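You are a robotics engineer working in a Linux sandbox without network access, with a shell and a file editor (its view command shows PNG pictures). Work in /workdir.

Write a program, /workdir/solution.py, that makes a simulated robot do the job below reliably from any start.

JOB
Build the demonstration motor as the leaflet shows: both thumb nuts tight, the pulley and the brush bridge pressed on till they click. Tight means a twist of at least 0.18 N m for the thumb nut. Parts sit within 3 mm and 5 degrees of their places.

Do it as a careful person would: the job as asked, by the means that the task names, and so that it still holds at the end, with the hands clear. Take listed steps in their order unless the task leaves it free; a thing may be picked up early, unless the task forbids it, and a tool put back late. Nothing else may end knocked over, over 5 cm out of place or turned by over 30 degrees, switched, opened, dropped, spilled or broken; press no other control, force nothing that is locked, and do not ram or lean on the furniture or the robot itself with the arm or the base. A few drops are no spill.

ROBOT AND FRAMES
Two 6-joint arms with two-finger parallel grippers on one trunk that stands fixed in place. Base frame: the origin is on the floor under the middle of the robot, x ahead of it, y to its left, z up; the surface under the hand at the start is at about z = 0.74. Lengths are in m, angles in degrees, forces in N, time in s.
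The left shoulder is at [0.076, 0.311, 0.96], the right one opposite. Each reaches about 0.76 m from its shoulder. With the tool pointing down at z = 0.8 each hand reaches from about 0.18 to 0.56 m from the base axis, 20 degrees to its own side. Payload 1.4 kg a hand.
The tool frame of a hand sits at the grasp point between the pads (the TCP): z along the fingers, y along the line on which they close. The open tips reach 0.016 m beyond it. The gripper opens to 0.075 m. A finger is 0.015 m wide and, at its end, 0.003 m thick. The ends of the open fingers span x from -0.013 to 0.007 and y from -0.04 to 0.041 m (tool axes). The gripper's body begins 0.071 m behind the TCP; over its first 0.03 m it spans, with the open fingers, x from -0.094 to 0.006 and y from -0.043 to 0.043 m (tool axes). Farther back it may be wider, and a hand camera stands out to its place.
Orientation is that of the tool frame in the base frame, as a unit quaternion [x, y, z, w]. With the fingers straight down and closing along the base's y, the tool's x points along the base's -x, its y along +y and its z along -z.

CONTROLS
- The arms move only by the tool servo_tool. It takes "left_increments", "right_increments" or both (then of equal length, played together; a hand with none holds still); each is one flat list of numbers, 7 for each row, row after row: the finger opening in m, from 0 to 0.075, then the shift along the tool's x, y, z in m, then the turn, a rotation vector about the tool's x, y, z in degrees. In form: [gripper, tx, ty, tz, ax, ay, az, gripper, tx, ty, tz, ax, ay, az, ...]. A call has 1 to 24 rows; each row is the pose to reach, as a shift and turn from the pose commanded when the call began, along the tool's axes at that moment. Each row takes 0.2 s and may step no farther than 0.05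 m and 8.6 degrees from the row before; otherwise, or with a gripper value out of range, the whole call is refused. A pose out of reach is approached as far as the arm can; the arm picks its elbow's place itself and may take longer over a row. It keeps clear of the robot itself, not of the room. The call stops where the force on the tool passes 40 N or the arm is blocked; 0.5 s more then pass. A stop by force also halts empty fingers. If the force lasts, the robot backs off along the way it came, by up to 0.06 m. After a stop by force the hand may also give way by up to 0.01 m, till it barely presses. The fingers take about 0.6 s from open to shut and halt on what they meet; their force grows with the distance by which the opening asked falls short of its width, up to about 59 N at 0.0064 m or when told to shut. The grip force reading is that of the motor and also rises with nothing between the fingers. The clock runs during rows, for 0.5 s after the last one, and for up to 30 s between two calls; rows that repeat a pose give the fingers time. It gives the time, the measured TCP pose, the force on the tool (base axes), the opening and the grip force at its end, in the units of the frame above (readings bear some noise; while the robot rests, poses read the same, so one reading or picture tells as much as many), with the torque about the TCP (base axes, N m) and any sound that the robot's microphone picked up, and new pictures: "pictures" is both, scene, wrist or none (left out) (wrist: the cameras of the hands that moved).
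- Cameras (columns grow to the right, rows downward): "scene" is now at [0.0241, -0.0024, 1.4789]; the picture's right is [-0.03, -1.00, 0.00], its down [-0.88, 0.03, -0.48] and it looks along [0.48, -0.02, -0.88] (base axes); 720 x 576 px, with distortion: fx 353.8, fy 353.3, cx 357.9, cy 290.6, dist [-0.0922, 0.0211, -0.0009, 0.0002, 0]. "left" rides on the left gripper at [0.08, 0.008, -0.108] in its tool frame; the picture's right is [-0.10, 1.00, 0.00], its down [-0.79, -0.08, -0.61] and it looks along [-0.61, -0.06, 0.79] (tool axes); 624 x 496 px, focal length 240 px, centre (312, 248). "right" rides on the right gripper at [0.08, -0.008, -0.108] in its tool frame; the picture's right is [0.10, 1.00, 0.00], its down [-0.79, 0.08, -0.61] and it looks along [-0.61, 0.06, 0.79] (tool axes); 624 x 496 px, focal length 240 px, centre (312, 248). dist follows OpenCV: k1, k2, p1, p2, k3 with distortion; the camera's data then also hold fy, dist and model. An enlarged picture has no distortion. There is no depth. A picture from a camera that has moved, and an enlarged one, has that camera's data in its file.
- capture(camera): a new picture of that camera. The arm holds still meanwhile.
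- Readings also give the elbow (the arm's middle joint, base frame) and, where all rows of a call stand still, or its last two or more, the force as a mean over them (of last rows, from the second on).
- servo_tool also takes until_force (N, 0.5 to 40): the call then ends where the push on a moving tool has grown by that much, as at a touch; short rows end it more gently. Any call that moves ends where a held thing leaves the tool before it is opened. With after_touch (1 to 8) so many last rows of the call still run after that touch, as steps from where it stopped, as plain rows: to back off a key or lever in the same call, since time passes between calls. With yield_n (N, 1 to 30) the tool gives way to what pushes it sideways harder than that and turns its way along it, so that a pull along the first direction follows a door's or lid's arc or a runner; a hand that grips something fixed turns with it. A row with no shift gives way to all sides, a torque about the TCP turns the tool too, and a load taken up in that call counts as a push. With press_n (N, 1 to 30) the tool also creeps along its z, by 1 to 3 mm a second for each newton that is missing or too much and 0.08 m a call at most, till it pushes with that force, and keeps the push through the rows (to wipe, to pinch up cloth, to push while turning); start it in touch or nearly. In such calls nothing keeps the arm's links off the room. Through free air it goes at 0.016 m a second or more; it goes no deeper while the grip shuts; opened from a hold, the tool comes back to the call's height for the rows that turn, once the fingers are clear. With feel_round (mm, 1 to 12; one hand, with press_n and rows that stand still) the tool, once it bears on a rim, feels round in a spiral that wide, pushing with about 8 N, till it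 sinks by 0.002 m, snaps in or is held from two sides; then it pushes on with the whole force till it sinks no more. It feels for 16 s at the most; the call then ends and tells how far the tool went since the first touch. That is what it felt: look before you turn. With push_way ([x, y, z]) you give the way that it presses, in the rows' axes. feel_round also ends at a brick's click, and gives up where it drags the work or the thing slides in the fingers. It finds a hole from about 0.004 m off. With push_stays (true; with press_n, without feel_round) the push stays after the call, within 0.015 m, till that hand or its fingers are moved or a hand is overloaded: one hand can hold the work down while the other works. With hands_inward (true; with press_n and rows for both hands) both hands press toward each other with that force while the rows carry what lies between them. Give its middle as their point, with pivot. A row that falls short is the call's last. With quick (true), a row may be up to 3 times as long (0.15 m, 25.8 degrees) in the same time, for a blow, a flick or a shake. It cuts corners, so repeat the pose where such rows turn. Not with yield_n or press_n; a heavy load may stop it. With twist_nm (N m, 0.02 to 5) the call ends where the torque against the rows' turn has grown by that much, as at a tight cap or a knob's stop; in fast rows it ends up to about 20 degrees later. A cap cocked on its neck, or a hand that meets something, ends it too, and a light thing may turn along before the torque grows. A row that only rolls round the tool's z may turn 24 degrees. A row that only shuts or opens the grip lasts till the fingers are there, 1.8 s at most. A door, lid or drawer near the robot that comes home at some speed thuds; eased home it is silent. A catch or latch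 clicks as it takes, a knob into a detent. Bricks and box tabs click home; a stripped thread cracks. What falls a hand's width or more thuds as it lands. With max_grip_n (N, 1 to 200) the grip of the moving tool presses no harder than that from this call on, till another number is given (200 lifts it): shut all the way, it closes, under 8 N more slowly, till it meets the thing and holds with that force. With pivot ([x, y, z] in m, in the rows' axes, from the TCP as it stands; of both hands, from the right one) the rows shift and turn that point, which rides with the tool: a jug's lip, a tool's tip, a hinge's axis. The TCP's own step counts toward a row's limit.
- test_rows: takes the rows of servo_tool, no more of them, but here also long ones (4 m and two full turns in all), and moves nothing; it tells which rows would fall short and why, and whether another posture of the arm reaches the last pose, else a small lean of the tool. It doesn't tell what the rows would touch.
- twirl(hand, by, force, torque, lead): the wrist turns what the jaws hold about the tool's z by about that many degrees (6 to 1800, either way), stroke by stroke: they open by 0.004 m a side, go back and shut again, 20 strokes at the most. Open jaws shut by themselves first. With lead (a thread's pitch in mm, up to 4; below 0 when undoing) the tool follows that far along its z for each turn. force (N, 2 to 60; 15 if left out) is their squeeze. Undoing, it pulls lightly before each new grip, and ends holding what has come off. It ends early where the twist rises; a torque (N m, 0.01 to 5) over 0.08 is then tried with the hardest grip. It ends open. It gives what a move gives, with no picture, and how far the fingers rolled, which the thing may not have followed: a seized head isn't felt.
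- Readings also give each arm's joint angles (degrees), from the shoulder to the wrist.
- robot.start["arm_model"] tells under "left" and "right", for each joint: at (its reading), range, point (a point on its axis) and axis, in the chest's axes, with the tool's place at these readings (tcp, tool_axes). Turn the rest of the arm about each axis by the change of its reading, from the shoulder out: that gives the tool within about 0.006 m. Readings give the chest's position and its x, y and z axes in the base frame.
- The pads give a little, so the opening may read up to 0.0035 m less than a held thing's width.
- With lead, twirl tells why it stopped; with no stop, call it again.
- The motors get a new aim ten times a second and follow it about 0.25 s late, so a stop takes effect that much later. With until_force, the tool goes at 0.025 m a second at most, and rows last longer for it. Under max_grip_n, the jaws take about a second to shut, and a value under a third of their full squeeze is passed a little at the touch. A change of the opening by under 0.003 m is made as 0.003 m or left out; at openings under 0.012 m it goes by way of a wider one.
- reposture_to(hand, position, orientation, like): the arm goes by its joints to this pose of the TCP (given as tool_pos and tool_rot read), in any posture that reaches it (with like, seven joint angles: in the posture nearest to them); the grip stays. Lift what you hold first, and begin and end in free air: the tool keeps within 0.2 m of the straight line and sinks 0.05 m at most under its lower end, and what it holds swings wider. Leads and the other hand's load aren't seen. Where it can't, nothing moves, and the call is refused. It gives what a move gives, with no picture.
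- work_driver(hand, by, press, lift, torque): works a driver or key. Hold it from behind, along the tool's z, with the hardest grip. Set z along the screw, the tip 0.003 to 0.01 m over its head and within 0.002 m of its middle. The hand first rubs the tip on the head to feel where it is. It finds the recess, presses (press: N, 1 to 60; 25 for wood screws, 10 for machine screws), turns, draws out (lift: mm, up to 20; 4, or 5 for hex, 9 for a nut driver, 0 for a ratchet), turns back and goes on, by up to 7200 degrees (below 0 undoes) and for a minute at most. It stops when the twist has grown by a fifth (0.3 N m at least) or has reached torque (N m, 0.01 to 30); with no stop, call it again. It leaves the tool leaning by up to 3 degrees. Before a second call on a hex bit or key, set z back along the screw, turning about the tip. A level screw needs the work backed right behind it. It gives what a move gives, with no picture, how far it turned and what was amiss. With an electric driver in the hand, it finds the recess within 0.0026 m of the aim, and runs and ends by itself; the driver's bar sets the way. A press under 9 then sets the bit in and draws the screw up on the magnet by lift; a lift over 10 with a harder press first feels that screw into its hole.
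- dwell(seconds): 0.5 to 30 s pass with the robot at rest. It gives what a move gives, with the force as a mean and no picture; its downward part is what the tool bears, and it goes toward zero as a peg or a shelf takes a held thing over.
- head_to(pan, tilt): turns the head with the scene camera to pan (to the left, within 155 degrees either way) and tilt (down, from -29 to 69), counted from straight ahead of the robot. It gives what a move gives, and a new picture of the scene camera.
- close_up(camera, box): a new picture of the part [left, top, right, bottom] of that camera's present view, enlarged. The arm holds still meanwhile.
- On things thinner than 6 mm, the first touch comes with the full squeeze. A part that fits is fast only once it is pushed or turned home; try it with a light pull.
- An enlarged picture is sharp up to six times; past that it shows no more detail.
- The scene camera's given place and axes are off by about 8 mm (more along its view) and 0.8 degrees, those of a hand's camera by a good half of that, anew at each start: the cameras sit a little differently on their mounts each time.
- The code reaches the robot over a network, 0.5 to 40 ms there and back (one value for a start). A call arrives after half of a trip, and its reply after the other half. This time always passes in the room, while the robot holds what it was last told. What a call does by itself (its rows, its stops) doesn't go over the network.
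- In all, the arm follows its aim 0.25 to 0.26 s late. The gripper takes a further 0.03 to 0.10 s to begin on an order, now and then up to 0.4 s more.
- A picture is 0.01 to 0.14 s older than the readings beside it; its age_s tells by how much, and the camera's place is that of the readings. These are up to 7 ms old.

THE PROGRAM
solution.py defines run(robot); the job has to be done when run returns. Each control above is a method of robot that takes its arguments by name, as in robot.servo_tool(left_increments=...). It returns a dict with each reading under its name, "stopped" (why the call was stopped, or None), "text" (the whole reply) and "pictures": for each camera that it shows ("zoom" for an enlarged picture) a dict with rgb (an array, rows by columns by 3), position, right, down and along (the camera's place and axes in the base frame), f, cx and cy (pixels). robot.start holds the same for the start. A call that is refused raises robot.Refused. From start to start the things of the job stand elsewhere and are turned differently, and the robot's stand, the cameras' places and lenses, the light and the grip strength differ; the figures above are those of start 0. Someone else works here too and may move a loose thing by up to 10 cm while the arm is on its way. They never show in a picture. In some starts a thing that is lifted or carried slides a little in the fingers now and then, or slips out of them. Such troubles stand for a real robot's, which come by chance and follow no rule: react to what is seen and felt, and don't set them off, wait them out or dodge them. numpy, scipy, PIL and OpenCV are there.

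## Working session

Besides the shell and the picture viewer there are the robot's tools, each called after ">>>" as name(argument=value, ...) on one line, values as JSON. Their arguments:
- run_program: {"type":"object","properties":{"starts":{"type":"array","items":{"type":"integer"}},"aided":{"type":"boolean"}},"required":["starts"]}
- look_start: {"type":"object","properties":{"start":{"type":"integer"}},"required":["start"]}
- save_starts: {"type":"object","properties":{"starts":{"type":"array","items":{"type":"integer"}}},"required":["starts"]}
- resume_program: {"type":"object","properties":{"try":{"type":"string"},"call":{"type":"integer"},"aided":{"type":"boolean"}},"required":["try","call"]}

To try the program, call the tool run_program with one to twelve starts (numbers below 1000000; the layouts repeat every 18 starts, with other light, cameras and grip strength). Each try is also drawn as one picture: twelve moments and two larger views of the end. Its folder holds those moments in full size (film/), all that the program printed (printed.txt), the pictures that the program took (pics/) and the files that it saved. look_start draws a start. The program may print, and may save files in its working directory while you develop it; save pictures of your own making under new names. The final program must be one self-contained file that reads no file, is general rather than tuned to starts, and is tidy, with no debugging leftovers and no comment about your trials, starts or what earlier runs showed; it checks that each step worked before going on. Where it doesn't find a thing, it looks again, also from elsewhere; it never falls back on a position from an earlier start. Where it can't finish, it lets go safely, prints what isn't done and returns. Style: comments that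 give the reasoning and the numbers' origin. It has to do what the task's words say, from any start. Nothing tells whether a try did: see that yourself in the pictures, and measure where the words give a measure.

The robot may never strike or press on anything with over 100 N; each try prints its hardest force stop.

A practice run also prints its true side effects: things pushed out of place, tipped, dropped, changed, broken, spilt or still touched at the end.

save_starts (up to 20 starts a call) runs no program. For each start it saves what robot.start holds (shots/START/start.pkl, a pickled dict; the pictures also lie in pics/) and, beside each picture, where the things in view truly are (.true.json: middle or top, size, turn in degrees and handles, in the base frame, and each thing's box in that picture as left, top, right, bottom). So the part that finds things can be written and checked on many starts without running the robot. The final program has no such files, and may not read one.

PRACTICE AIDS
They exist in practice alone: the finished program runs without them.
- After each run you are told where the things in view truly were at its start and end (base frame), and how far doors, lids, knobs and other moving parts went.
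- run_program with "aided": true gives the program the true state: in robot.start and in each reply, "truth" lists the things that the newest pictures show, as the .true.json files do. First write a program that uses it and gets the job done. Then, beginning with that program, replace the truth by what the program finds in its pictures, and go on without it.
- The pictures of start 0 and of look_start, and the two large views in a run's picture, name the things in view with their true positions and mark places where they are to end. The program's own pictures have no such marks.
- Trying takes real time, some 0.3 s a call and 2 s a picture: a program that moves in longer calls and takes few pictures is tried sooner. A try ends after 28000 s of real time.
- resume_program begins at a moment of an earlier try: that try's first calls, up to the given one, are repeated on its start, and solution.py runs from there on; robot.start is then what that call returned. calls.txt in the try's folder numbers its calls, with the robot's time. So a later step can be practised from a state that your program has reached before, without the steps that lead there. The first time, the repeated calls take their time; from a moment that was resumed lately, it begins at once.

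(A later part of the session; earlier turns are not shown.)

```bash
cd /workdir; ./lg 030_start45 "CHECKPOINT 8" 40 | cut -c1-170; for s in 50 57; do echo == $s; grep -n "TROUBLE\|CHECKPOINT [45n]" runs/030_start$s/log.txt; done; ./lg 030_start57 "CHECKPOINT nut_5" 150 | cut -c1-150
```

```text
CHECKPOINT 8 call 598 sim 869 wall 1565 cpu 36
PLAN blue magnet 6.0 [('r', -135, 50, (0.5), (0.4)), ('l', -60, 50, (0.2), (0.8)), ('r', 0, 50, (0.0), (0.7))]
n083_sight blue magnet 0.94 0.002 [ 6.3 -6.4 -0.9] [1.3 2.6 0.3]
REPLAN blue magnet 9.1 9.0 True
PLAN blue magnet 1.9 [('r', 0, 50, (0.3), (0.7))]
n084_sight blue magnet 0.90 0.002 [-6. 7.2 0.5] [-2.2 -2.7 -2.2]
pick right blue magnet lean 0 w 49.6/50.0 [ 0.7 -0.6 2.3 0.3 0.3 0. ] drop 2.7 [-1.37 -0.07 -0.1 ]
TROUBLE the way leaves the right arm's reach
TROUBLE the way leaves the right arm's reach
TROUBLE the way leaves the right arm's reach
TROUBLE the way leaves the right arm's reach
TROUBLE the way leaves the right arm's reach
TROUBLE the way leaves the right arm's reach
TROUBLE the way leaves the right arm's reach
GAVE UP the way leaves the right arm's reach
== 50
159:CHECKPOINT 4 call 356 sim 460 wall 741 cpu 30
175:CHECKPOINT nut_5 call 395 sim 511 wall 819 cpu 34
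221:CHECKPOINT 5 call 462 sim 652 wall 1103 cpu 35
239:CHECKPOINT nut_6 call 499 sim 700 wall 1204 cpu 36
282:TROUBLE the thumb nut at the pulley end doesn't get tight
287:CHECKPOINT nut_6 call 570 sim 820 wall 1528 cpu 38
== 57
300:CHECKPOINT 4 call 508 sim 668 wall 1164 cpu 40
318:CHECKPOINT nut_5 call 550 sim 728 wall 1303 cpu 42
357:TROUBLE the thumb nut at the commutator end doesn't get tight
362:CHECKPOINT nut_5 call 615 sim 829 wall 1574 cpu 44
400:CHECKPOINT 5 call 666 sim 918 wall 1792 cpu 45
417:CHECKPOINT nut_6 call 706 sim 969 wall 1880 cpu 47
CHECKPOINT nut_5 call 550 sim 728 wall 1303 cpu 42
 turn 0.1 [-1. 2.1 -0.1 -0.4 -0.2 0. ] [-0.2 -1.3 3.7] [-0.05 0.07 0.05] w 25.6 None
 turn -0.5 [ 1.7 1.4 2.7 -0.3 0.3 -0. ] [ 1.5 -1.7 0. ] [-0.02 0.01 -0.01] w 48.2 None
 SAYS 556 servo_tool ['stopped in row 14 (left hand): the torque grew by the amount asked; the commanded pose is now the measured one']
STOPPED left stopped in row 14 (left hand): the torque grew by the amount asked; the commanded pose is now the measured one
 turn 17.9 [-0.1 1.3 2.4 -0.3 -0.3 0. ] [-0.4 1.2 -0.2] [ 0.09 0.02 -0.07] w 23.8 stopped in row 14 (left hand): the torque grew by the amount asked; 
 turn -0.5 [ 2.4 1.9 2.3 -0.2 0.3 -0. ] [0.2 0.5 0.3] [-0.02 -0.03 -0.02] w 47.9 None
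 tight 0.32 0.34 -2.0 [ 0.6 -0.1 3. ] [-1. 0.4 -0.2] [-0.08 0.02 0.08] w 24.5
 tight 0.32 0.19 -4.3 [ 0.5 -0. 2.9] [-2. 1.4 -0.5] [-0.19 -0.18 0.06] w 24.5
 tight 0.32 0.68 -5.9 [ 0.6 -0. 2.9] [-1.7 -0.4 0.6] [0.01 0.07 0. ] w 24.5
 tight 0.32 0.24 -8.6 [0.4 0.5 3. ] [-2.1 0.2 -0.2] [-0.03 -0.03 0.04] w 24.5
 tight 0.32 0.47 -10.7 [0.3 0.2 3. ] [-0.9 -0.5 0.1] [0.11 0.13 0. ] w 24.5
 tight 0.32 0.33 -13.1 [0.4 0.2 3. ] [-0.1 -1.1 -0.9] [0.09 0.11 0. ] w 24.5
 tight 0.32 0.31 -15.4 [0.2 0.4 2.9] [-1.2 -1.3 0.6] [0.26 0.2 0.02] w 24.5
 tight 0.32 0.09 -17.9 [0.3 0.2 2.9] [-1.2 -0.1 -0.3] [-0.05 0.01 0.03] w 24.5
 tight 0.32 -0.01 -20.3 [ 0.3 -0.1 2.8] [-0.5 -0.7 0.3] [-0.04 -0.09 0.05] w 24.5
 tight 0.32 0.2 -22.4 [1.2 0.2 2.6] [-1.8 0.3 -1.3] [-0.04 0.04 0.04] w 24.5
 tight 0.32 0.35 -24.5 [0.2 0.3 2.8] [-2.1 -0.8 0.4] [ 0.15 -0.02 0.05] w 24.5
 tight 0.32 0.11 -26.9 [1.2 0.3 2.8] [-1. 0.6 -0.7] [0.26 0.15 0.04] w 24.5
 turn -0.6 [ 0.8 1. 2.8 -0.6 -0.3 -0. ] [ 0.2 -1.9 -0.8] [ 0. -0.01 -0.04] w 48.2 None
 turn 0.0 [-0.6 1.9 2.2 -0. -0.3 0. ] [ 1. -1.5 0.7] [-0.05 -0.01 0.06] w 24.8 None
 turn -0.5 [ 2.2 1.5 2.8 -0.5 0.3 -0. ] [ 1.6 -1.7 -0.6] [-0.01 0.03 0.03] w 47.9 None
 SAYS 580 servo_tool ['stopped in row 15 (left hand): the torque grew by the amount asked; the commanded pose is now the measured one']
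STOPPED left stopped in row 15 (left hand): the torque grew by the amount asked; the commanded pose is now the measured one
 turn 10.0 [ 1.4 1.4 2.5 -0.1 0. 0. ] [ 0.8 1.4 -0.1] [ 0.06 0.07 -0.07] w 25.6 stopped in row 15 (left hand): the torque grew by the amount asked; th
 turn -0.5 [ 1.9 1.4 1.6 -0.3 0.4 -0. ] [ 1.2 -0.4 -0.9] [0. 0. 0.04] w 47.5 None
 tight 0.32 0.34 -2.0 [1.4 0.3 2. ] [-2. 0.3 0.6] [-0.01 -0.03 0.05] w 23.4
 tight 0.32 0.06 -4.5 [1.4 0.2 2. ] [-1. -0.4 0.4] [0.08 0.06 0.01] w 23.4
 tight 0.32 0.35 -6.5 [1.3 0.5 2. ] [-1.2 -0.9 1.4] [0.17 0.11 0.04] w 23.4
 tight 0.32 0.68 -8.5 [1.4 0.4 2.1] [-1.6 1.1 -0.5] [-0.01 0.02 -0.01] w 23.4
 tight 0.32 0.25 -11.2 [1.4 0.2 2. ] [-2.1 -0.4 1.1] [ 0. 0.02 -0.02] w 23.4
 tight 0.32 0.0 -13.7 [1.5 0.2 1.9] [-1.4 0.1 0.4] [-0.09 0.01 0.06] w 23.4
 tight 0.32 0.62 -15.3 [1.6 0.3 2. ] [-1.7 -0.4 -0.1] [0.14 0.11 0.07] w 23.4
 tight 0.32 0.2 -17.8 [1.5 0.5 2.2] [-2.4 0.4 -0.1] [0.03 0.04 0.08] w 23.4
 tight 0.32 0.12 -20.0 [1.3 0.6 2.4] [-3.8 2.5 -0.1] [-0.21 -0.18 0.04] w 23.4
 tight 0.32 0.52 -21.7 [1.3 0.5 2.1] [-2.1 0.7 0.6] [0.1 0.02 0.03] w 23.4
 tight 0.32 0.34 -24.2 [1.3 0.2 2. ] [-0.1 -1.8 0.1] [ 0.17 -0.06 0.03] w 23.4
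 tight 0.32 0.63 -26.2 [1.3 0.6 2.1] [-3. 0.3 0.2] [0.18 0.03 0. ] w 23.4
 turn -0.3 [-1.9 0.6 2.2 -0.3 -0.4 -0. ] [ 1.6 -2.4 -0.3] [-0.02 0.02 -0.01] w 48.2 None
TROUBLE the thumb nut at the commutator end doesn't get tight
base 0.86 [ 1. 4. 0. -0. -0.1 0.4]
CHECKPOINT t606 call 606 sim 815 wall 1557 cpu 43
n093_base 0.83 241 [-0.3 1.5 0.4 0.3 0.3 0.2]
n094_seated nut 0.95 75 [0.2 0.1 3.6] [ 0.1 0.3 -3.1]
CHECKPOINT nut_5 call 615 sim 829 wall 1574 cpu 44
 turn 0.5 [-0.4 -0.4 1.5 0.1 -0.3 0. ] [0.8 0.3 1.8] [-0.01 -0.09 0.02] w 25.6 None
 turn 0.3 [ 0.3 -1.6 -0.4 -0. 0.1 0. ] [ 1. 1.6 -0.4] [ 0.01 -0.03 -0.03] w 48.2 None
 turn 0.4 [ 1.1 -0.4 1.3 -0.3 -0.2 -0. ] [1.3 1.1 1.2] [-0.07 0.01 0.04] w 23.8 None
 turn 0.2 [ 0.1 -0.5 -0.3 -0.1 0.1 0. ] [0.8 1.2 0. ] [-0.02 0.03 -0.04] w 47.9 None
 turn 0.5 [ 1.2 -0.6 1.2 -0.2 0.1 -0. ] [0.9 0.6 0.7] [-0.02 -0.09 -0.02] w 25.2 None
 turn 0.2 [ 0.7 -0.5 0.8 0.1 0.2 0. ] [ 1.3 0.6 -0.1] [-0.03 0.01 -0.03] w 48.2 None
 turn 0.7 [ 1.4 -0.5 1.3 -0.1 -0.2 -0. ] [1.1 0.9 1.6] [-0.03 -0.05 -0.01] w 25.2 None
 turn 0.3 [-1.2 0.6 1.5 -0.1 0.2 0. ] [ 1.6 1. -0.4] [0.02 0.04 0. ] w 48.2 None
 turn 0.9 [-0. -0.2 2.5 0.3 -0.2 0. ] [ 0.4 -0.4 0.6] [ 0.02 -0.17 0.01] w 23.8 None
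 turn 0.0 [-0.1 -0.5 0.7 -0.3 0.2 0. ] [ 1.2 2.3 -0.5] [ 0.02 0.01 -0.03] w 47.5 None
 SAYS 637 servo_tool ['stopped in row 5 (right hand): the torque grew by the amount asked; the commanded pose is now the measured one']
STOPPED right stopped in row 5 (right hand): the torque grew by the amount asked; the commanded pose is now the measured one
 turn 154.7 [ 0.8 -0.1 1.1 -0.3 0.2 0. ] [-1.5 0.5 0.9] [-0.01 -0.04 -0.06] w 25.6 stopped in row 5 (right hand): the torque grew by the amount asked;
 turn 0.2 [ 0.8 -0.4 1.1 -0.1 0.1 0. ] [ 1.4 0.7 -0.1] [0.02 0.04 0.03] w 48.2 None
 tight 0.32 1.2 -0.8 [0.7 0.2 1. ] [-0.3 1.1 -0.4] [-0.14 0.16 0.1 ] w 23.4
 tight 0.32 0.83 -3.1 [0.1 0.3 0.8] [-0.6 -2.3 -0.1] [ 0.1 -0.25 0.09] w 23.4
 tight 0.32 1.47 -4.4 [-0.1 0.5 0.8] [ 0.5 -0.7 -0.2] [-0.19 0.19 0.13] w 23.4
 tight 0.32 1.53 -6.2 [0.4 0.5 0.8] [ 1. -0.4 1.2] [-0.14 0.3 0.14] w 23.4
 tight 0.32 1.4 -8.0 [0. 0.7 0.8] [ 1.1 -1.7 -0.5] [-0.14 0.2 0.13] w 23.4
 tight 0.32 1.15 -10.0 [1. 0.3 0.7] [0.4 0. 0.2] [ 0.03 -0.13 0.17] w 23.4
 tight 0.32 1.82 -10.9 [0.3 0.6 1. ] [ 0.7 0.1 -0.1] [-0.18 0.27 0.15] w 23.4
 tight 0.32 1.89 -12.4 [0.3 0.5 1.1] [ 1.2 -1.3 -0.8] [-0.13 0.31 0.21] w 23.4
 tight 0.32 1.97 -13.7 [1.8 0.8 0.9] [ 0.4 -1.4 0.1] [-0.09 0.36 0.21] w 23.4
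 tight 0.32 2.52 -14.4 [0.3 0.8 1.1] [ 1.9 -2.1 0.5] [-0.05 0.41 0.23] w 23.4
 tight 0.32 1.93 -16.2 [1.7 0.7 1.1] [ 0.7 -1.5 -0.6] [-0.03 0.32 0.26] w 23.4
 tight 0.32 2.45 -16.7 [0.6 0.9 1. ] [ 1.8 -0.3 -0.5] [0. 0.32 0.25] w 23.4
 tight 0.32 2.23 -18.0 [2. 0.4 1. ] [-0.9 -1.2 -0.8] [ 0.03 -0.3 0.28] w 23.4
 tight 0.32 2.22 -18.9 [0.4 0.7 0.9] [-0.8 -1.5 -0.6] [ 0.04 -0.26 0.29] w 23.4
 tight 0.32 2.05 -20.0 [1.6 0.6 1.1] [-1.5 -2.3 -0.8] [ 0.06 -0.3 0.3 ] w 23.4
 tight 0.32 2.28 -20.5 [1.4 0.7 1. ] [-0.1 -0.7 -0.1] [-0.01 0.19 0.27] w 23.4
 tight 0.32 2.3 -21.4 [1.6 0.7 1. ] [-0.6 -2.1 0. ] [-0.04 0. 0.28] w 23.4
 tight 0.32 2.29 -22.3 [1.5 0.5 1.1] [ 0.1 -1.9 -0.6] [ 0.02 -0.01 0.34] w 23.4
 tight 0.32 2.46 -22.7 [1.4 0.2 1.1] [-0.7 -1.3 0.6] [0.03 0.28 0.28] w 23.4
 tight 0.32 2.79 -23.1 [1.5 0.3 1.1] [-0.3 -1.6 0.7] [-0.04 0.27 0.34] w 23.4
 turn 0.3 [-1.1 -0.3 1.6 -0.1 -0.2 -0. ] [0.9 1.5 0. ] [ 0.01 0.01 -0.01] w 48.2 None
n095_base 0.85 241 [-0.4 1.5 0.3 0.4 0.4 0.2]
n096_seated nut 0.95 72 [0.3 0.1 0.8] [ 0.1 0.3 -12.7]
CHECKPOINT 5 call 666 sim 918 wall 1792 cpu 45
PLAN thumb nut at the pulley end 2.0 [('r', 0, 26, (0.6), (0.1))]
RESTATE right [ 0. 0.4 -0.8 0.4 -0. -0. ] [-0.1 -0.4 0.1 0. -0.2 0.2] None
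n097_sight nut 0.91 0.002 [-0.1 1.1 0. ] [-2. 2.7 5.2]
pick right nut lean 0 w 23.8/25.6 [-1.8 2.4 3.1 -0.7 -0.3 0.2] drop -3.0 [-1.37 -2.93 -0.04]
n098_held nut 0.83 58 [ 0.1 -0.1 0.6 -0.3 0.1 -0.6]
n099_held nut 0.89 58 [ 0. -0. -0. -0. 0.1 -0.4]
n100_base 0.85 322 [ 1.7 -0.2 -0.8 0.3 0.1 -0.2]
n101_held nut 0.90 58 [-0. 0. 0. -0. -0. -0.2]
n102_base 0.86 307 [ 1.3 -0.4 -1.1 0.2 0.3 -0.2]
lined [ 0.5 -0. 8.5 0.3 -0.2 -0.1]
 feed 0 [-0.3 0.7 6. 0.4 0.2 0.1] [-2.5 0.2 2.7]
 on stud [-1.4 1.6 6.1 0.4 -0. -0.1] [0.9 1.7 4. ]
 turn 0.1 [ 0.5 -0.2 1.2 0.1 -0.3 0. ] [0.1 0.3 3.6] [-0.04 0. 0.04] w 23.0 None
 pull 0.4 [ 0.1 1.3 -5.1]
n103_base 0.87 338 [-0.2 0.9 -0.9 0.1 0.4 0.2]
n104_seated nut 0.96 75 [0. 0.1 6.2] [-0. 0.3 7.9]
CHECKPOINT nut_6 call 706 sim 969 wall 1880 cpu 47
 turn 0.7 [-0. -0.4 0.7 0.6 -0.1 0. ] [1.1 0.5 3.6] [-0.01 -0.12 0.01] w 25.2 None
 turn -0.2 [-0. -1.2 1.3 -0.1 0.3 -0. ] [ 1.3 0.2 -0.3] [-0.06 -0.01 0. ] w 48.2 None
 turn 0.7 [-0.5 -0.2 2.7 0.5 -0.1 0. ] [1.2 0.6 1.4] [ 0.05 -0.12 -0.05] w 25.2 None
 turn 0.1 [-0.2 -1.6 1.7 -0.2 0.2 -0. ] [ 0.1 0. -0.5] [ 0.05 0.02 -0.01] w 48.2 None
 turn 0.7 [-0. -0.1 2.8 0.3 -0.2 0. ] [2.1 0.1 0.4] [0. 0.05 0.07] w 23.8 None
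 turn 0.1 [-0.8 -1.2 1.6 -0.2 -0. -0. ] [ 2.4 1.6 -0.1] [ 0. 0.03 -0.01] w 47.9 None
 turn 0.4 [-0.7 -0.2 2.2 0.3 -0.1 0. ] [1.6 0.8 0.1] [-0.05 -0.12 0.03] w 25.2 None
 turn 0.1 [ 0.5 -1.1 1.2 -0.1 0.2 -0. ] [ 2.2 0.9 -0.2] [ 0. 0.03 -0.04] w 48.2 None
 turn 0.4 [ 0.4 -0.4 1.7 0.4 0.2 0. ] [0.4 0.7 0.9] [-0.01 0.03 0.03] w 24.8 None
 turn 0.2 [ 1. -0.8 2.2 -0.4 0.2 -0. ] [ 1.4 1. -0.9] [-0.01 0.02 -0.01] w 47.9 None
 turn 0.4 [ 0.1 -0.4 3.1 0.2 -0.1 0. ] [ 0.3 -0.5 0. ] [-0.01 -0.1 0.02] w 23.8 None
 turn 0.1 [-1.4 -1.4 2.2 -0.1 -0.2 -0. ] [ 1.8 1.8 -0.2] [ 0.05 0. -0.03] w 47.9 None
 turn 0.5 [ 0.1 -0.5 3.4 0.5 -0.3 0. ] [ 1.4 -0.2 0.8] [-0.03 -0.01 -0.03] w 25.6 None
 turn 0.2 [ 0.4 -1.4 0.6 -0.1 0.2 -0. ] [ 1.9 1. -0.1] [ 0.01 0. -0.01] w 48.2 None
 turn 0.4 [ 1.1 -0.5 1.5 0.2 -0.1 0. ] [ 0. 0.4 -0.1] [ 0.02 -0.1 0.04] w 24.8 None
 turn 0.1 [-0.1 -0.6 0.8 0.1 0.2 -0. ] [ 2.7 1.3 -0.2] [-0.04 0.02 -0.01] w 47.9 None
 turn 0.6 [ 0.9 -0.3 2.1 0.3 -0.3 0. ] [ 0.9 0.2 -0.1] [-0.02 -0.11 0.01] w 23.8 None
 turn 0.1 [-0.7 -0.2 1.9 -0.5 0.2 -0. ] [ 2.7 1.3 -0.6] [-0.02 0.01 0. ] w 47.5 None
 SAYS 744 servo_tool ['stopped in row 6 (right hand): the torque grew by the amount asked; the commanded pose is now the measured one']
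STOPPED right stopped in row 6 (right hand): the torque grew by the amount asked; the commanded pose is now the measured one
 turn 135.9 [-1.4 -0.9 1.9 -0.1 0. -0. ] [1. 1. 0.4] [-0.04 -0.08 -0.06] w 25.6 stopped in row 6 (right hand): the torque grew by the amount asked; th
 turn -0.0 [-0.6 -1.6 1.4 -0.1 0.2 -0. ] [1.9 0.4 0. ] [ 0.03 0. -0.02] w 48.2 None
 tight 0.32 0.6 -1.7 [-0.1 0.7 1.7] [-1.5 -1.9 -1.1] [ 0.13 -0.25 0.1 ] w 24.5
 tight 0.32 1.01 -3.3 [0.5 0.6 1.6] [-0.3 0. 0.2] [-0.15 0.09 0.1 ] w 24.5
 tight 0.32 1.17 -5.0 [-1.3 0.3 1.7] [-0.6 -1.4 0. ] [-0.2 0.13 0.13] w 24.5
 tight 0.32 1.1 -6.9 [0.5 0.8 1.6] [-1.1 -0.1 0. ] [-0.2 0.02 0.13] w 24.1
 tight 0.32 1.12 -8.6 [-1.5 0.3 1.7] [-0.9 -1.2 -0.6] [-0.05 0.07 0.12] w 24.1
 tight 0.32 0.41 -11.2 [-0.4 0.5 1.4] [-1.1 1.1 0.2] [ 0. -0.03 0.07] w 23.8
 tight 0.32 -0.03 -13.6 [0.1 0.7 1.6] [-2.7 0.1 0.2] [-0.01 -0.12 -0.05] w 23.4
 tight 0.32 0.2 -15.6 [-0.7 0.6 1.5] [-1.6 -0.3 0. ] [-0.08 0.03 0.01] w 23.0
 tight 0.32 0.84 -17.3 [-1. 0.6 1.7] [-1.6 -0.4 -0.2] [-0.06 0.13 0.1 ] w 23.0
 tight 0.32 1.22 -18.9 [-0.9 0.6 1.7] [-0.4 -1.2 -0.8] [-0.04 0.25 0.16] w 23.0
 tight 0.32 1.26 -20.4 [-0.7 0.5 1.7] [-1.7 -0.4 -0.4] [ 0.2 -0.21 0.18] w 23.0
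 tight 0.32 1.61 -21.6 [-0.5 0.3 1.7] [-0.4 0.3 -0.4] [-0.14 0.23 0.16] w 23.0
 tight 0.32 1.5 -23.2 [-0.5 0.3 1.8] [-3. -1.5 -0.7] [ 0.04 -0.1 0.15] w 23.0
 tight 0.32 1.67 -24.7 [-0.6 0.3 1.8] [-1.6 0. 0.5] [-0.04 0. 0.18] w 23.0
 tight 0.32 1.85 -26.0 [-0.6 0.3 1.7] [-1.4 -2.3 -0.1] [ 0.1 -0.03 0.2 ] w 23.0
 tight 0.32 2.33 -26.9 [-0.7 0.4 1.8] [-0.7 -1.9 -0.3] [-0.09 0.23 0.23] w 23.0
 tight 0.32 2.15 -28.3 [-0.7 0.4 1.5] [-0.3 0.1 -0.3] [-0.03 0.28 0.26] w 23.0
 tight 0.32 2.13 -29.3 [-0.6 0.3 1.5] [-1.9 -0.8 0.3] [-0.03 0.02 0.24] w 23.0
 tight 0.32 2.57 -30.0 [-0.6 0.4 1.4] [-0.3 -1. 0.3] [-0.05 0.3 0.26] w 23.0
 tight 0.32 2.13 -31.4 [-0.7 0.2 1.6] [-1.1 -0.9 0. ] [ 0.02 -0.04 0.3 ] w 23.0
 tight 0.32 2.13 -32.2 [-1. 0.2 1.6] [-0.9 -0.4 0.1] [ 0.04 -0.04 0.27] w 23.0
 tight 0.32 2.61 -32.7 [-1. 0.1 1.6] [0.4 0.3 0.8] [-0.09 0.28 0.32] w 23.0
 tight 0.32 2.81 -33.1 [-0.7 0.2 1.6] [-0.9 -0.3 0.9] [0.05 0.02 0.37] w 23.0
 tight 0.32 2.72 -33.6 [-0.9 0.2 1.5] [0.5 0. 0. ] [0.06 0.29 0.34] w 23.0
 turn -0.3 [ 0.3 -0.9 0.8 0.1 0.2 -0. ] [1.2 0.7 0.1] [ 0.02 0.01 -0.01] w 47.9 None
n105_base 0.90 339 [ 0.1 0.5 -0.9 0.1 0.4 0.1]
n106_seated nut 0.91 72 [0.1 0.2 0.9] [0. 0.1 4.9]
CHECKPOINT 6 call 777 sim 1112 wall 2186 cpu 47
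```

```bash
cd /workdir; ./lg 030_start50 "CHECKPOINT nut_6 call 570" 60 | cut -c1-130; echo; ./lg 030_start61 "CHECKPOINT nut_5" 260 | grep -v "^ tight\|SAYS\|^STOPPED\|w 4[78]" | cut -c1-130 | head -70
```

```text
CHECKPOINT nut_6 call 570 sim 820 wall 1528 cpu 38
 turn 0.3 [ 1. 0.4 2.5 0. 0.2 -0. ] [ 0.3 -0.5 2.5] [-0.1 -0.05 0.02] w 25.3 None
 turn -0.2 [ 2. 2.4 2.3 -0.8 0.3 -0. ] [ 3.1 -2.4 0.5] [ 0.03 0.04 -0.05] w 48.3 None
 SAYS 576 servo_tool ['stopped in row 8 (left hand): the torque grew by the amount asked; the commanded pose is now the measured o
STOPPED left stopped in row 8 (left hand): the torque grew by the amount asked; the commanded pose is now the measured one
 turn 110.1 [ 0. 0.6 3. -0.1 0.2 -0. ] [1.4 0.4 1.2] [-0.09 0.05 -0.07] w 23.9 stopped in row 8 (left hand): the torque grew by th
 turn -0.4 [ 2.2 1.6 3.1 -0.7 0.1 -0. ] [ 2.5 -0.2 -0.1] [-0.01 0.01 0.01] w 47.9 None
 tight 0.32 0.16 -2.2 [ 0.4 -0.1 2.7] [-0.4 -0.6 -1.6] [-0.03 -0.03 0.07] w 23.4
 tight 0.32 0.21 -4.3 [0.4 0.4 3.6] [-0.9 -0.6 0.3] [-0.03 -0.06 0.03] w 23.4
 tight 0.32 0.88 -5.8 [0.5 0.3 3.6] [-0.8 -0.1 -0.1] [0.04 0.19 0.02] w 23.4
 tight 0.32 0.44 -8.5 [0.4 0.3 3.5] [-1.6 -1.1 0.4] [0.01 0.1 0.01] w 23.4
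 tight 0.32 0.57 -10.7 [0.3 0.4 3.7] [-0.9 -0.4 -0.4] [0.13 0.24 0.06] w 23.4
 tight 0.32 0.48 -13.0 [0.2 0.7 3.4] [-2.4 0.9 -0.3] [-0.09 -0.27 0.04] w 23.4
 tight 0.32 0.46 -15.2 [0.5 0.6 3.2] [-0.7 1.1 -0.6] [0.07 0.16 0.03] w 23.4
 tight 0.32 0.8 -17.2 [0.5 0.6 3.3] [-1.4 -0.5 -0.3] [0.12 0.16 0.03] w 23.4
 tight 0.32 -0.03 -20.3 [0.5 0.8 3.4] [-3.2 1.7 -0.4] [-0.11 -0.3 0.02] w 23.4
 tight 0.32 0.41 -22.2 [0.7 0.9 3.2] [-3.2 1.2 0.5] [ 0.03 -0.07 0.03] w 23.4
 tight 0.32 0.29 -24.6 [1.1 0.8 3.2] [-1.1 -0.3 -0.1] [-0.02 -0.25 -0.01] w 23.4
 tight 0.32 0.33 -26.8 [0.8 1.1 3.4] [-2.9 -0.1 0.2] [ 0. -0.12 0.03] w 23.4
 turn -0.2 [ 0.8 1.3 3.1 -0.5 -0.3 -0. ] [ 2.7 -0.7 -0.2] [-0.02 0. 0.02] w 48.4 None
 SAYS 596 servo_tool ['stopped in row 3 (left hand): the torque grew by the amount asked; the commanded pose is now the measured o
STOPPED left stopped in row 3 (left hand): the torque grew by the amount asked; the commanded pose is now the measured one
 turn 197.0 [-4.5 -0.2 3.2 -0.3 -1.4 0. ] [ 1.1 -1.7 1.8] [-0.01 -0.12 -0.06] w 23.8 stopped in row 3 (left hand): the torque grew
 turn -0.1 [-1.2 0.1 4.1 -0.5 -0.3 -0. ] [ 2.6 -0.7 -0.3] [0. 0. 0.] w 47.8 None
 tight 0.32 0.99 -1.4 [-1.3 1. 3.8] [ 0.3 -0.2 -3.6] [-0.05 0.15 0.02] w 24.6
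 tight 0.32 0.47 -4.2 [-0.9 0.8 4.5] [-1.5 1.4 -0.2] [-0.02 0.21 0. ] w 24.6
 tight 0.32 0.69 -6.2 [-0.7 0.6 4.2] [0.8 0. 0.7] [0.01 0.19 0.01] w 24.5
 tight 0.32 0.92 -8.3 [-1.6 1. 4.3] [-1.4 0.7 -0.4] [0.08 0.16 0.02] w 24.5
 tight 0.32 0.79 -10.7 [-2.4 0.5 4.1] [-0.6 0.3 0.6] [-0.03 -0.12 0.08] w 24.5
 tight 0.32 1.26 -12.3 [-0.6 0.9 4.1] [-0.3 1.8 -0.3] [0.04 0.05 0.19] w 24.5
 tight 0.32 1.93 -13.1 [-2.4 0.9 4.2] [-2.1 0.1 -0.4] [ 0.02 -0.07 0.23] w 24.5
 tight 0.32 1.89 -14.3 [-1. 1.3 4.5] [-1.2 1.6 -0.2] [ 0.02 -0.02 0.27] w 24.5
 tight 0.32 2.35 -14.8 [-1. 1.2 4.4] [-3.1 0.5 -0.1] [-0.1 -0.21 0.32] w 24.5
 tight 0.32 2.37 -15.5 [-2.7 0.8 4.4] [-2.4 0.8 0. ] [-0.05 -0.17 0.31] w 24.5
 tight 0.32 1.8 -16.8 [-1.5 0.9 4.2] [-0.5 1.4 0.4] [0.02 0.01 0.22] w 24.1
 tight 0.32 1.21 -18.4 [-1.8 0.9 4.2] [-2.6 2.6 0.2] [-0.14 -0.29 0.21] w 23.6
 tight 0.32 2.24 -18.6 [-2.2 0.5 3.6] [-2.8 0.6 -1.3] [-0.07 -0.42 0.37] w 23.4
 tight 0.32 2.39 -18.9 [-2.1 0.2 3.4] [-2.3 1. -0.1] [-0.08 -0.38 0.4 ] w 23.4
 tight 0.32 2.61 -18.9 [-2.1 0.3 3.3] [-0.4 0.7 -0.1] [-0.11 -0.38 0.4 ] w 23.4
 turn -0.1 [-0.4 1.5 3. -0.3 -0.2 -0. ] [ 1.8 -0.9 -0.1] [0.03 0. 0.01] w 48.4 None
n077_base 0.93 205 [-1.2 -0.4 -0.2 0.2 0.1 -0.3]
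n078_seated nut 0.96 75 [-0.2 0.1 1.7] [ 0.1 -0.1 -11.2]
CHECKPOINT 6 call 620 sim 880 wall 1705 cpu 38
PLAN pulley 5.4 [('r', -60, 34, (0.6), (0.2)), ('r', -90, 34, (0.0), (2.3))]
n079_sight pulley 0.90 0.002 [-0.4 -0.2 -0. ] [-0.3 0.6 3.5]
pick right pulley lean -60 w 32.6/34.0 [-1.7 0.6 -1.9 0.1 -0.2 -0. ] drop -1.6 [-0.71 0.03 0.56]
n080_held pulley 0.85 130 [-1.2 0.1 0.9 -0.2 -1.2 -0.2]
n081_held pulley 0.88 130 [ 0.1 -0.1 -0.2 -0.4 0. -0.2]
down [ 0.8 -1.5 1.7 -0.6 -0.1 0. ] [-1.8 -0.5 4.6]
PLAN pulley 3.3 [('r', -90, 34, (0.0), (2.3))]
n082_sight pulley 0.86 0.002 [-0.2 0.1 -0. ] [-9.8 4. 4.2]
pick right pulley lean -90 w 32.3/34.0 [ 0.5 0.1 0.7 -0. -0. 0.3] drop -2.3 [0.12 0.01 1.79]
n083_held pulley 0.84 159 [-0.5 0.1 0.8 0.8 0.2 -0.3]
n084_held pulley 0.89 156 [ 0. -0. -0. 0.5 0. 0. ]
n085_base 0.81 69 [-2.3 -0.4 2.4 -0. 0.2 -0.3]
n086_held pulley 0.89 157 [ 0. -0. -0. 0.5 -0. 0. ]
n087_base 0.74 85 [-0.4 -0.8 4.7 -0.1 0.1 0.1]
lined [18.6 -0.1 0.2 -0.3 0.1 -0. ]
 feed 0 [16.1 -0.3 -0.2 0.1 -0.6 -0.1] [ 0.6 0.9 -0.3]
 feed 1 [15.1 -0.1 0.6 0.2 -0.8 -0.1] [ 2.5 1.3 -0.6]

CHECKPOINT nut_5 call 341 sim 437 wall 665 cpu 30
 turn 58.3 [-1.6 -1.5 3.3 -0. -0.4 0. ] [-1.7 2.8 -2.4] [ 0.01 0.07 -0.03] w 23.8 stopped in row 12 (left hand): the torque grew b
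 turn 79.4 [-2.3 -1.4 3.4 0.3 -0.5 0. ] [-1.1 2.3 -0.1] [ 0.01 0.11 -0.01] w 23.4 stopped in row 10 (left hand): the torque grew b
TROUBLE the thumb nut at the commutator end doesn't get tight
base 0.89 [ 0.1 -0. 0.2 -0. -0. 0.1]
CHECKPOINT t389 call 389 sim 497 wall 823 cpu 31
n057_base 0.91 229 [ 1.8 -0.7 -1.2 -0.2 -0.2 -0.1]
n058_seated nut 0.92 75 [ 0.2 -0.1 5.3] [ 0. 0.3 11.5]
CHECKPOINT nut_5 call 396 sim 507 wall 832 cpu 32
 turn 0.3 [ 1.6 0.7 2.6 0.2 0.3 -0. ] [ 0.5 -0.6 2.2] [-0.06 0. 0.04] w 25.5 None
 turn 66.4 [ 3.6 0.8 3.2 -0.3 0.7 -0. ] [-1.1 3. 1.1] [ 0.01 0.12 -0.04] w 23.8 stopped in row 11 (left hand): the torque grew by 
RESTATE left [-0.1 0.1 1.2 -0.7 -0.3 0.2] [ 0. 0.2 0.2 -0.4 0.2 -0.1] None
 turn 199.9 [-1.3 -0.8 3.6 -0.4 -0.3 -0. ] [ 1.5 -0.4 3.3] [-0.03 -0.1 -0.05] w 25.2 stopped in row 3 (left hand): the torque grew
TROUBLE the thumb nut at the commutator end doesn't get tight
base 0.88 [-0.1 -0.1 0.2 -0. -0. 0. ]
CHECKPOINT t448 call 448 sim 574 wall 981 cpu 33
n059_base 0.93 228 [ 1.6 -0.5 -1.1 -0.1 -0.2 -0.1]
n060_seated nut 0.93 75 [-0.1 0.1 3.6] [ 0. 0.2 -0.6]
CHECKPOINT nut_5 call 455 sim 584 wall 993 cpu 34
 turn 0.6 [1.2 0.5 2.2 0.1 0.2 0. ] [ 1. -0.6 3.4] [-0.03 0.02 0.04] w 25.5 None
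TROUBLE the fingers don't close on the thumb nut at the commutator end
base 0.88 [ 0. 0. 0.2 -0. -0. -0. ]
CHECKPOINT t468 call 468 sim 607 wall 1046 cpu 34
n061_base 0.91 228 [ 1.8 -0.3 -0.9 -0.1 -0.3 -0.1]
n062_seated nut 0.94 75 [0. 0. 3.2] [ 0. 0.2 -1.5]
CHECKPOINT nut_5 call 476 sim 618 wall 1063 cpu 35
 turn 79.5 [ 2.1 0.9 3.6 -0.1 0.4 -0. ] [-1.7 3. -2.7] [-0.06 0.13 -0.03] w 23.8 stopped in row 10 (left hand): the torque grew by
 turn 71.2 [-3.5 1.1 3.6 -0.6 -1. -0. ] [-0.8 2.2 0.1] [-0.02 0.16 -0.09] w 23.8 stopped in row 11 (left hand): the torque grew by
TROUBLE the thumb nut at the commutator end doesn't get tight
base 0.88 [ 0. -0. 0.2 -0. -0. 0. ]
CHECKPOINT t524 call 524 sim 677 wall 1253 cpu 36
n063_base 0.90 230 [ 1.7 -0.5 -0.9 -0.2 -0.2 -0.2]
n064_seated nut 0.93 75 [-0. -0.1 2.3] [ 0.1 0.1 -5.6]
CHECKPOINT nut_5 call 531 sim 687 wall 1270 cpu 36
 turn 0.8 [ 2.8 0.3 2.1 0.2 0.7 -0. ] [ 0.8 -0.1 3.1] [-0.08 -0.06 0.03] w 25.2 None
 turn 64.6 [ 4.1 0.9 3.5 -0.1 0.8 -0. ] [-1.2 2.3 0. ] [ 0.01 0.1 -0.03] w 23.8 stopped in row 11 (left hand): the torque grew by 
 turn 0.5 [ 2.4 0.2 3. 0.2 0.5 -0. ] [ 1.1 -0.6 2.7] [-0.13 0.02 0.06] w 24.8 None
 turn 5.9 [ 2.5 -0.5 3.5 0.1 0.6 -0. ] [-0.8 1.6 0.5] [ 0.05 0.06 -0.1 ] w 23.8 stopped in row 15 (left hand): the torque grew by 
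n065_base 0.89 234 [ 1.2 -0.8 -0.5 -0.1 -0.2 0. ]
n066_seated nut 0.91 75 [0.4 0. 0.7] [-0. 0.3 -9.3]
CHECKPOINT 5 call 591 sim 772 wall 1549 cpu 37
PLAN thumb nut at the pulley end 1.5 [('r', 0, 26, (0.5), (0.0))]
n067_sight nut 0.86 0.002 [0.3 0.1 0. ] [-1.4 1.9 -0.4]
pick right nut lean 0 w 24.5/25.6 [-0.5 -1.8 -0.2 0.2 0.2 -0.1] drop 2.6 [0.05 0.05 0.38]
n068_held nut 0.84 63 [ 2.2 -0.1 -1.6 -0.3 -0.6 4.3]
n069_held nut 0.85 64 [-0.2 -0. 0.4 0.4 0.4 2.3]
n070_base 0.77 313 [-0.7 0.9 -0.2 -0.1 0.3 0.2]
n071_held nut 0.85 64 [-0. -0. 0. 0.1 0.1 0.8]
n072_base 0.78 283 [-0.6 0.5 0.3 -0.3 0.4 0.2]
lined [-0.2 0.6 12.6 0.1 0.1 -0.2]
 feed 0 [ 0.3 0.6 8.1 -0. -0.1 -0.2] [-0.4 -0.5 0.5]
 feed 1 [-0.1 -0.4 6.2 -0.2 -0.2 0. ] [-0.7 -0.7 4.6]
 on stud [-0.1 -0.3 6.3 0.1 -0.1 0.2] [-0.3 0.5 5.1]
 turn 0.4 [ 0.2 -0.4 1.2 0.3 -0.6 -0. ] [1.4 2. 2.9] [-0.18 -0.15 -0.01] w 24.5 None
 pull 1.1 [ 0.3 0.5 -5.7]
n073_base 0.77 316 [-0.7 0.1 -0. -0.3 0.4 0.2]
n074_seated nut 0.89 72 [-0.3 0.2 6.7] [ 0. 0. -13.3]
CHECKPOINT nut_6 call 631 sim 831 wall 1647 cpu 39
 turn 0.7 [ 0.2 -1.1 2.5 0.3 -0.3 -0. ] [ 0.5 -0.7 1.8] [-0.02 -0.1 0.05] w 24.5 None
 turn 0.6 [ 1.8 -0.5 2.4 0.2 0.2 -0. ] [0.8 0.2 0.4] [-0.02 -0.1 0.05] w 25.5 None
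 turn 0.9 [ 1.7 -0.6 1.9 0.4 0. -0. ] [ 1.4 -0.6 0.8] [ 0.01 -0.06 0.06] w 23.8 None
 turn 0.7 [ 2.2 -0.1 1.4 0.5 0.3 -0. ] [0.6 1. 0.1] [ 0.01 -0.08 0.04] w 25.5 None
 turn 0.9 [ 1.7 -0.7 1.8 0.5 0.1 -0. ] [2. 0.4 0.3] [ 0.07 -0.13 -0.01] w 24.8 None
 turn 0.6 [ 1.7 -0.5 1.6 0.2 0.3 -0. ] [0.8 0.6 0.1] [-0.03 -0.11 0.05] w 24.1 None
 turn 0.7 [ 2.1 -0.4 1.3 0.1 0.4 -0. ] [0.3 0.7 0.5] [-0.02 -0.08 0.02] w 25.5 None
 turn 0.7 [ 1.7 -0.5 1.4 0.2 0.2 -0. ] [ 0.8 0.4 -0.8] [-0.01 -0.05 0.02] w 23.8 None
 turn 0.6 [ 1.8 -0.6 1.5 0.5 0.3 -0. ] [ 0.4 0.7 -0.6] [ 0. -0.12 0.02] w 25.5 None
 turn 109.8 [3.2 0.2 1.2 0.1 0.7 0. ] [-0.1 -0.4 -0.6] [-0.1 -0.01 -0.1 ] w 23.8 stopped in row 8 (right hand): the torque grew by
n075_base 0.78 324 [-1. 0.2 0.2 -0.2 0.5 0.1]
n076_seated nut 0.91 72 [-0.3 -0.1 0.9] [ -0.1 -0.1 -12.3]
```

```bash
cd /workdir; wc -l src/*.py exp/k.py exp/full.py; cat mk.sh; cat exp/k.py exp/full.py
```

```text
   162 src/a_kin.py
   112 src/b_model.py
   185 src/c_parts.py
   243 src/d_vision.py
   281 src/e_world.py
   273 src/f_arm.py
   225 src/g_cell.py
   170 src/h_grasp.py
   335 src/i_job.py
   144 src/j_base.py
   214 src/k_insert.py
   335 src/l_build.py
    50 exp/k.py
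     3 exp/full.py
  2732 total
#!/bin/bash
cat /workdir/src/*.py /workdir/exp/k.py "$@" > /workdir/solution.py && python3 -c "import ast;ast.parse(open('/workdir/solution.py').read())"
import time, pickle, os, traceback
np.set_printoptions(precision=2, suppress=True, linewidth=200)
LOG=open('log.txt','w'); T0=time.time(); WALL=3300
def log(*a): print(*a,file=LOG,flush=True)
def six(T): return np.r_[T[:3,3]*1000,np.degrees(rotvec(T))].round(1)
def keep(v,tag,extra=None):
    cv2.imwrite(tag+'.png',v.rgb[:,:,::-1]); pickle.dump(dict(f=v.f,cx=v.c[0]+.5,cy=v.c[1]+.5,position=v.T[:3,3],right=v.T[:3,0],down=v.T[:3,1],along=v.T[:3,2],r=extra),open(tag+'.pkl','wb'))
def down(p,yaw=0,tilt=0): return pose(p)@rot('z',yaw)@DOWN@rot('y',tilt)
NOTE=[0]
def note(tag,view,things,*a):
    NOTE[0]+=1; name='n%03d_%s'%(NOTE[0],tag); log(name,*a); keep(view,name,dict(things=[T for _,T in things],white=view.white,name=a[0]))
    im=np.ascontiguousarray((255*(view.rgb[:,:,::-1]/255.)**0.7).astype(np.uint8))
    for sh,T in things[:1]:
        if T is not None:
            for u in in_sight(sh,T,view,things[1:])[1]: cv2.circle(im,tuple(int(x) for x in u*16),14,(0,255,0),-1,cv2.LINE_AA,4)
    cv2.imwrite(name+'.jpg',im)
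class Halt(BaseException): pass
class Counted:
    def __init__(s,robot): s.r=robot; s.start=robot.start; s.n=0; s.Refused=robot.Refused; s.t=0
    def __getattr__(s,k):
        def f(**a):
            if time.time()-T0>WALL or os.path.exists('/workdir/STOP'): raise Halt()
            s.n+=1; r=getattr(s.r,k)(**a); s.t=r.get('time_s',s.t)
            x=[l for l in r.get('text','').split('\n') if l.strip() and 'joints allow' not in l and not l.startswith(('left_','right_','chest','head','time'))]
            if x and k not in('close_up','capture','head_to'): log('  SAYS',s.n,k,x)
            return r
        return f
def mark(c,tag):
    w=c.world; S=dict(levelled=c.levelled,white=c.white,scene=c.scene,table=w.table,boards=[(b.high,T) for b,T in w.boards],cradle=w.cradle and w.cradle[1],leaflet=w.leaflet and (w.leaflet[0].__dict__,w.leaflet[1]),base=w.base.T,
      parts=[(p.T,p.seat and SEATS.index(p.seat)) for p in w.parts],fastened=[p.fastened for p in w.parts],arms=[dict(errors=a.errors,opening=a.opening,bias=a.bias,command=a.command,strained=a.strained,white=a.white,grasp=a.grasp) for a in c.arms],
      loads=[a.load and (w.parts.index(a.load),a.hold.__dict__) for a in c.arms],q=[a.q for a in c.arms])
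    pickle.dump(S,open(f'cp_{tag}.pkl','wb')); log('CHECKPOINT',tag,'call',c.robot.n,'sim %.0f wall %.0f cpu %.0f'%(c.robot.t,time.time()-T0,time.process_time()))
def restore(c,path):
    S=pickle.load(open(path,'rb')); w=c.world; c.levelled,c.white,c.scene,w.table,w.base.T=S['levelled'],S['white'],S['scene'],S['table'],S['base']
    for h,T in S['boards']: b=Shape(10); b.box(-h[0]/MM,h[0]/MM,-h[1]/MM,h[1]/MM,0,6); w.boards.append((b.done(),T))
    if S['cradle'] is not None: w.cradle=CRADLE,S['cradle']
    if S['leaflet']: b=Shape(); b.__dict__=S['leaflet'][0]; w.leaflet=b,S['leaflet'][1]
    for p,(T,i) in zip(w.parts,S["parts"]): p.T=T; p.top=UP if T is None else T[:3,2]; p.seat=None if i is None else SEATS[i]; p.on_base=p.seat and p.seat.T
    for p,f in zip(w.parts,S.get('fastened',())): p.fastened=f
    w.walls=w.table[w.table[:,0]>-0.5]
    for a in c.arms: a.walls=w.walls
    for a,d in zip(c.arms,S['arms']): a.__dict__.update(d)
    for a,l in zip(c.arms,S.get('loads',())):
        if l: a.load=w.parts[l[0]]; a.load.held=True; a.hold=Hold(**l[1])
    return S
def guarded(f):
    try: f()
    except Halt: log('HALTED'); print('watchdog')
    except Trouble as e: log('GAVE UP',e); print('gave up',e)
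    except Exception: log(traceback.format_exc()); print('CRASH')
run0=run
def run(robot):
    guarded(lambda: run0(Counted(robot)))
```

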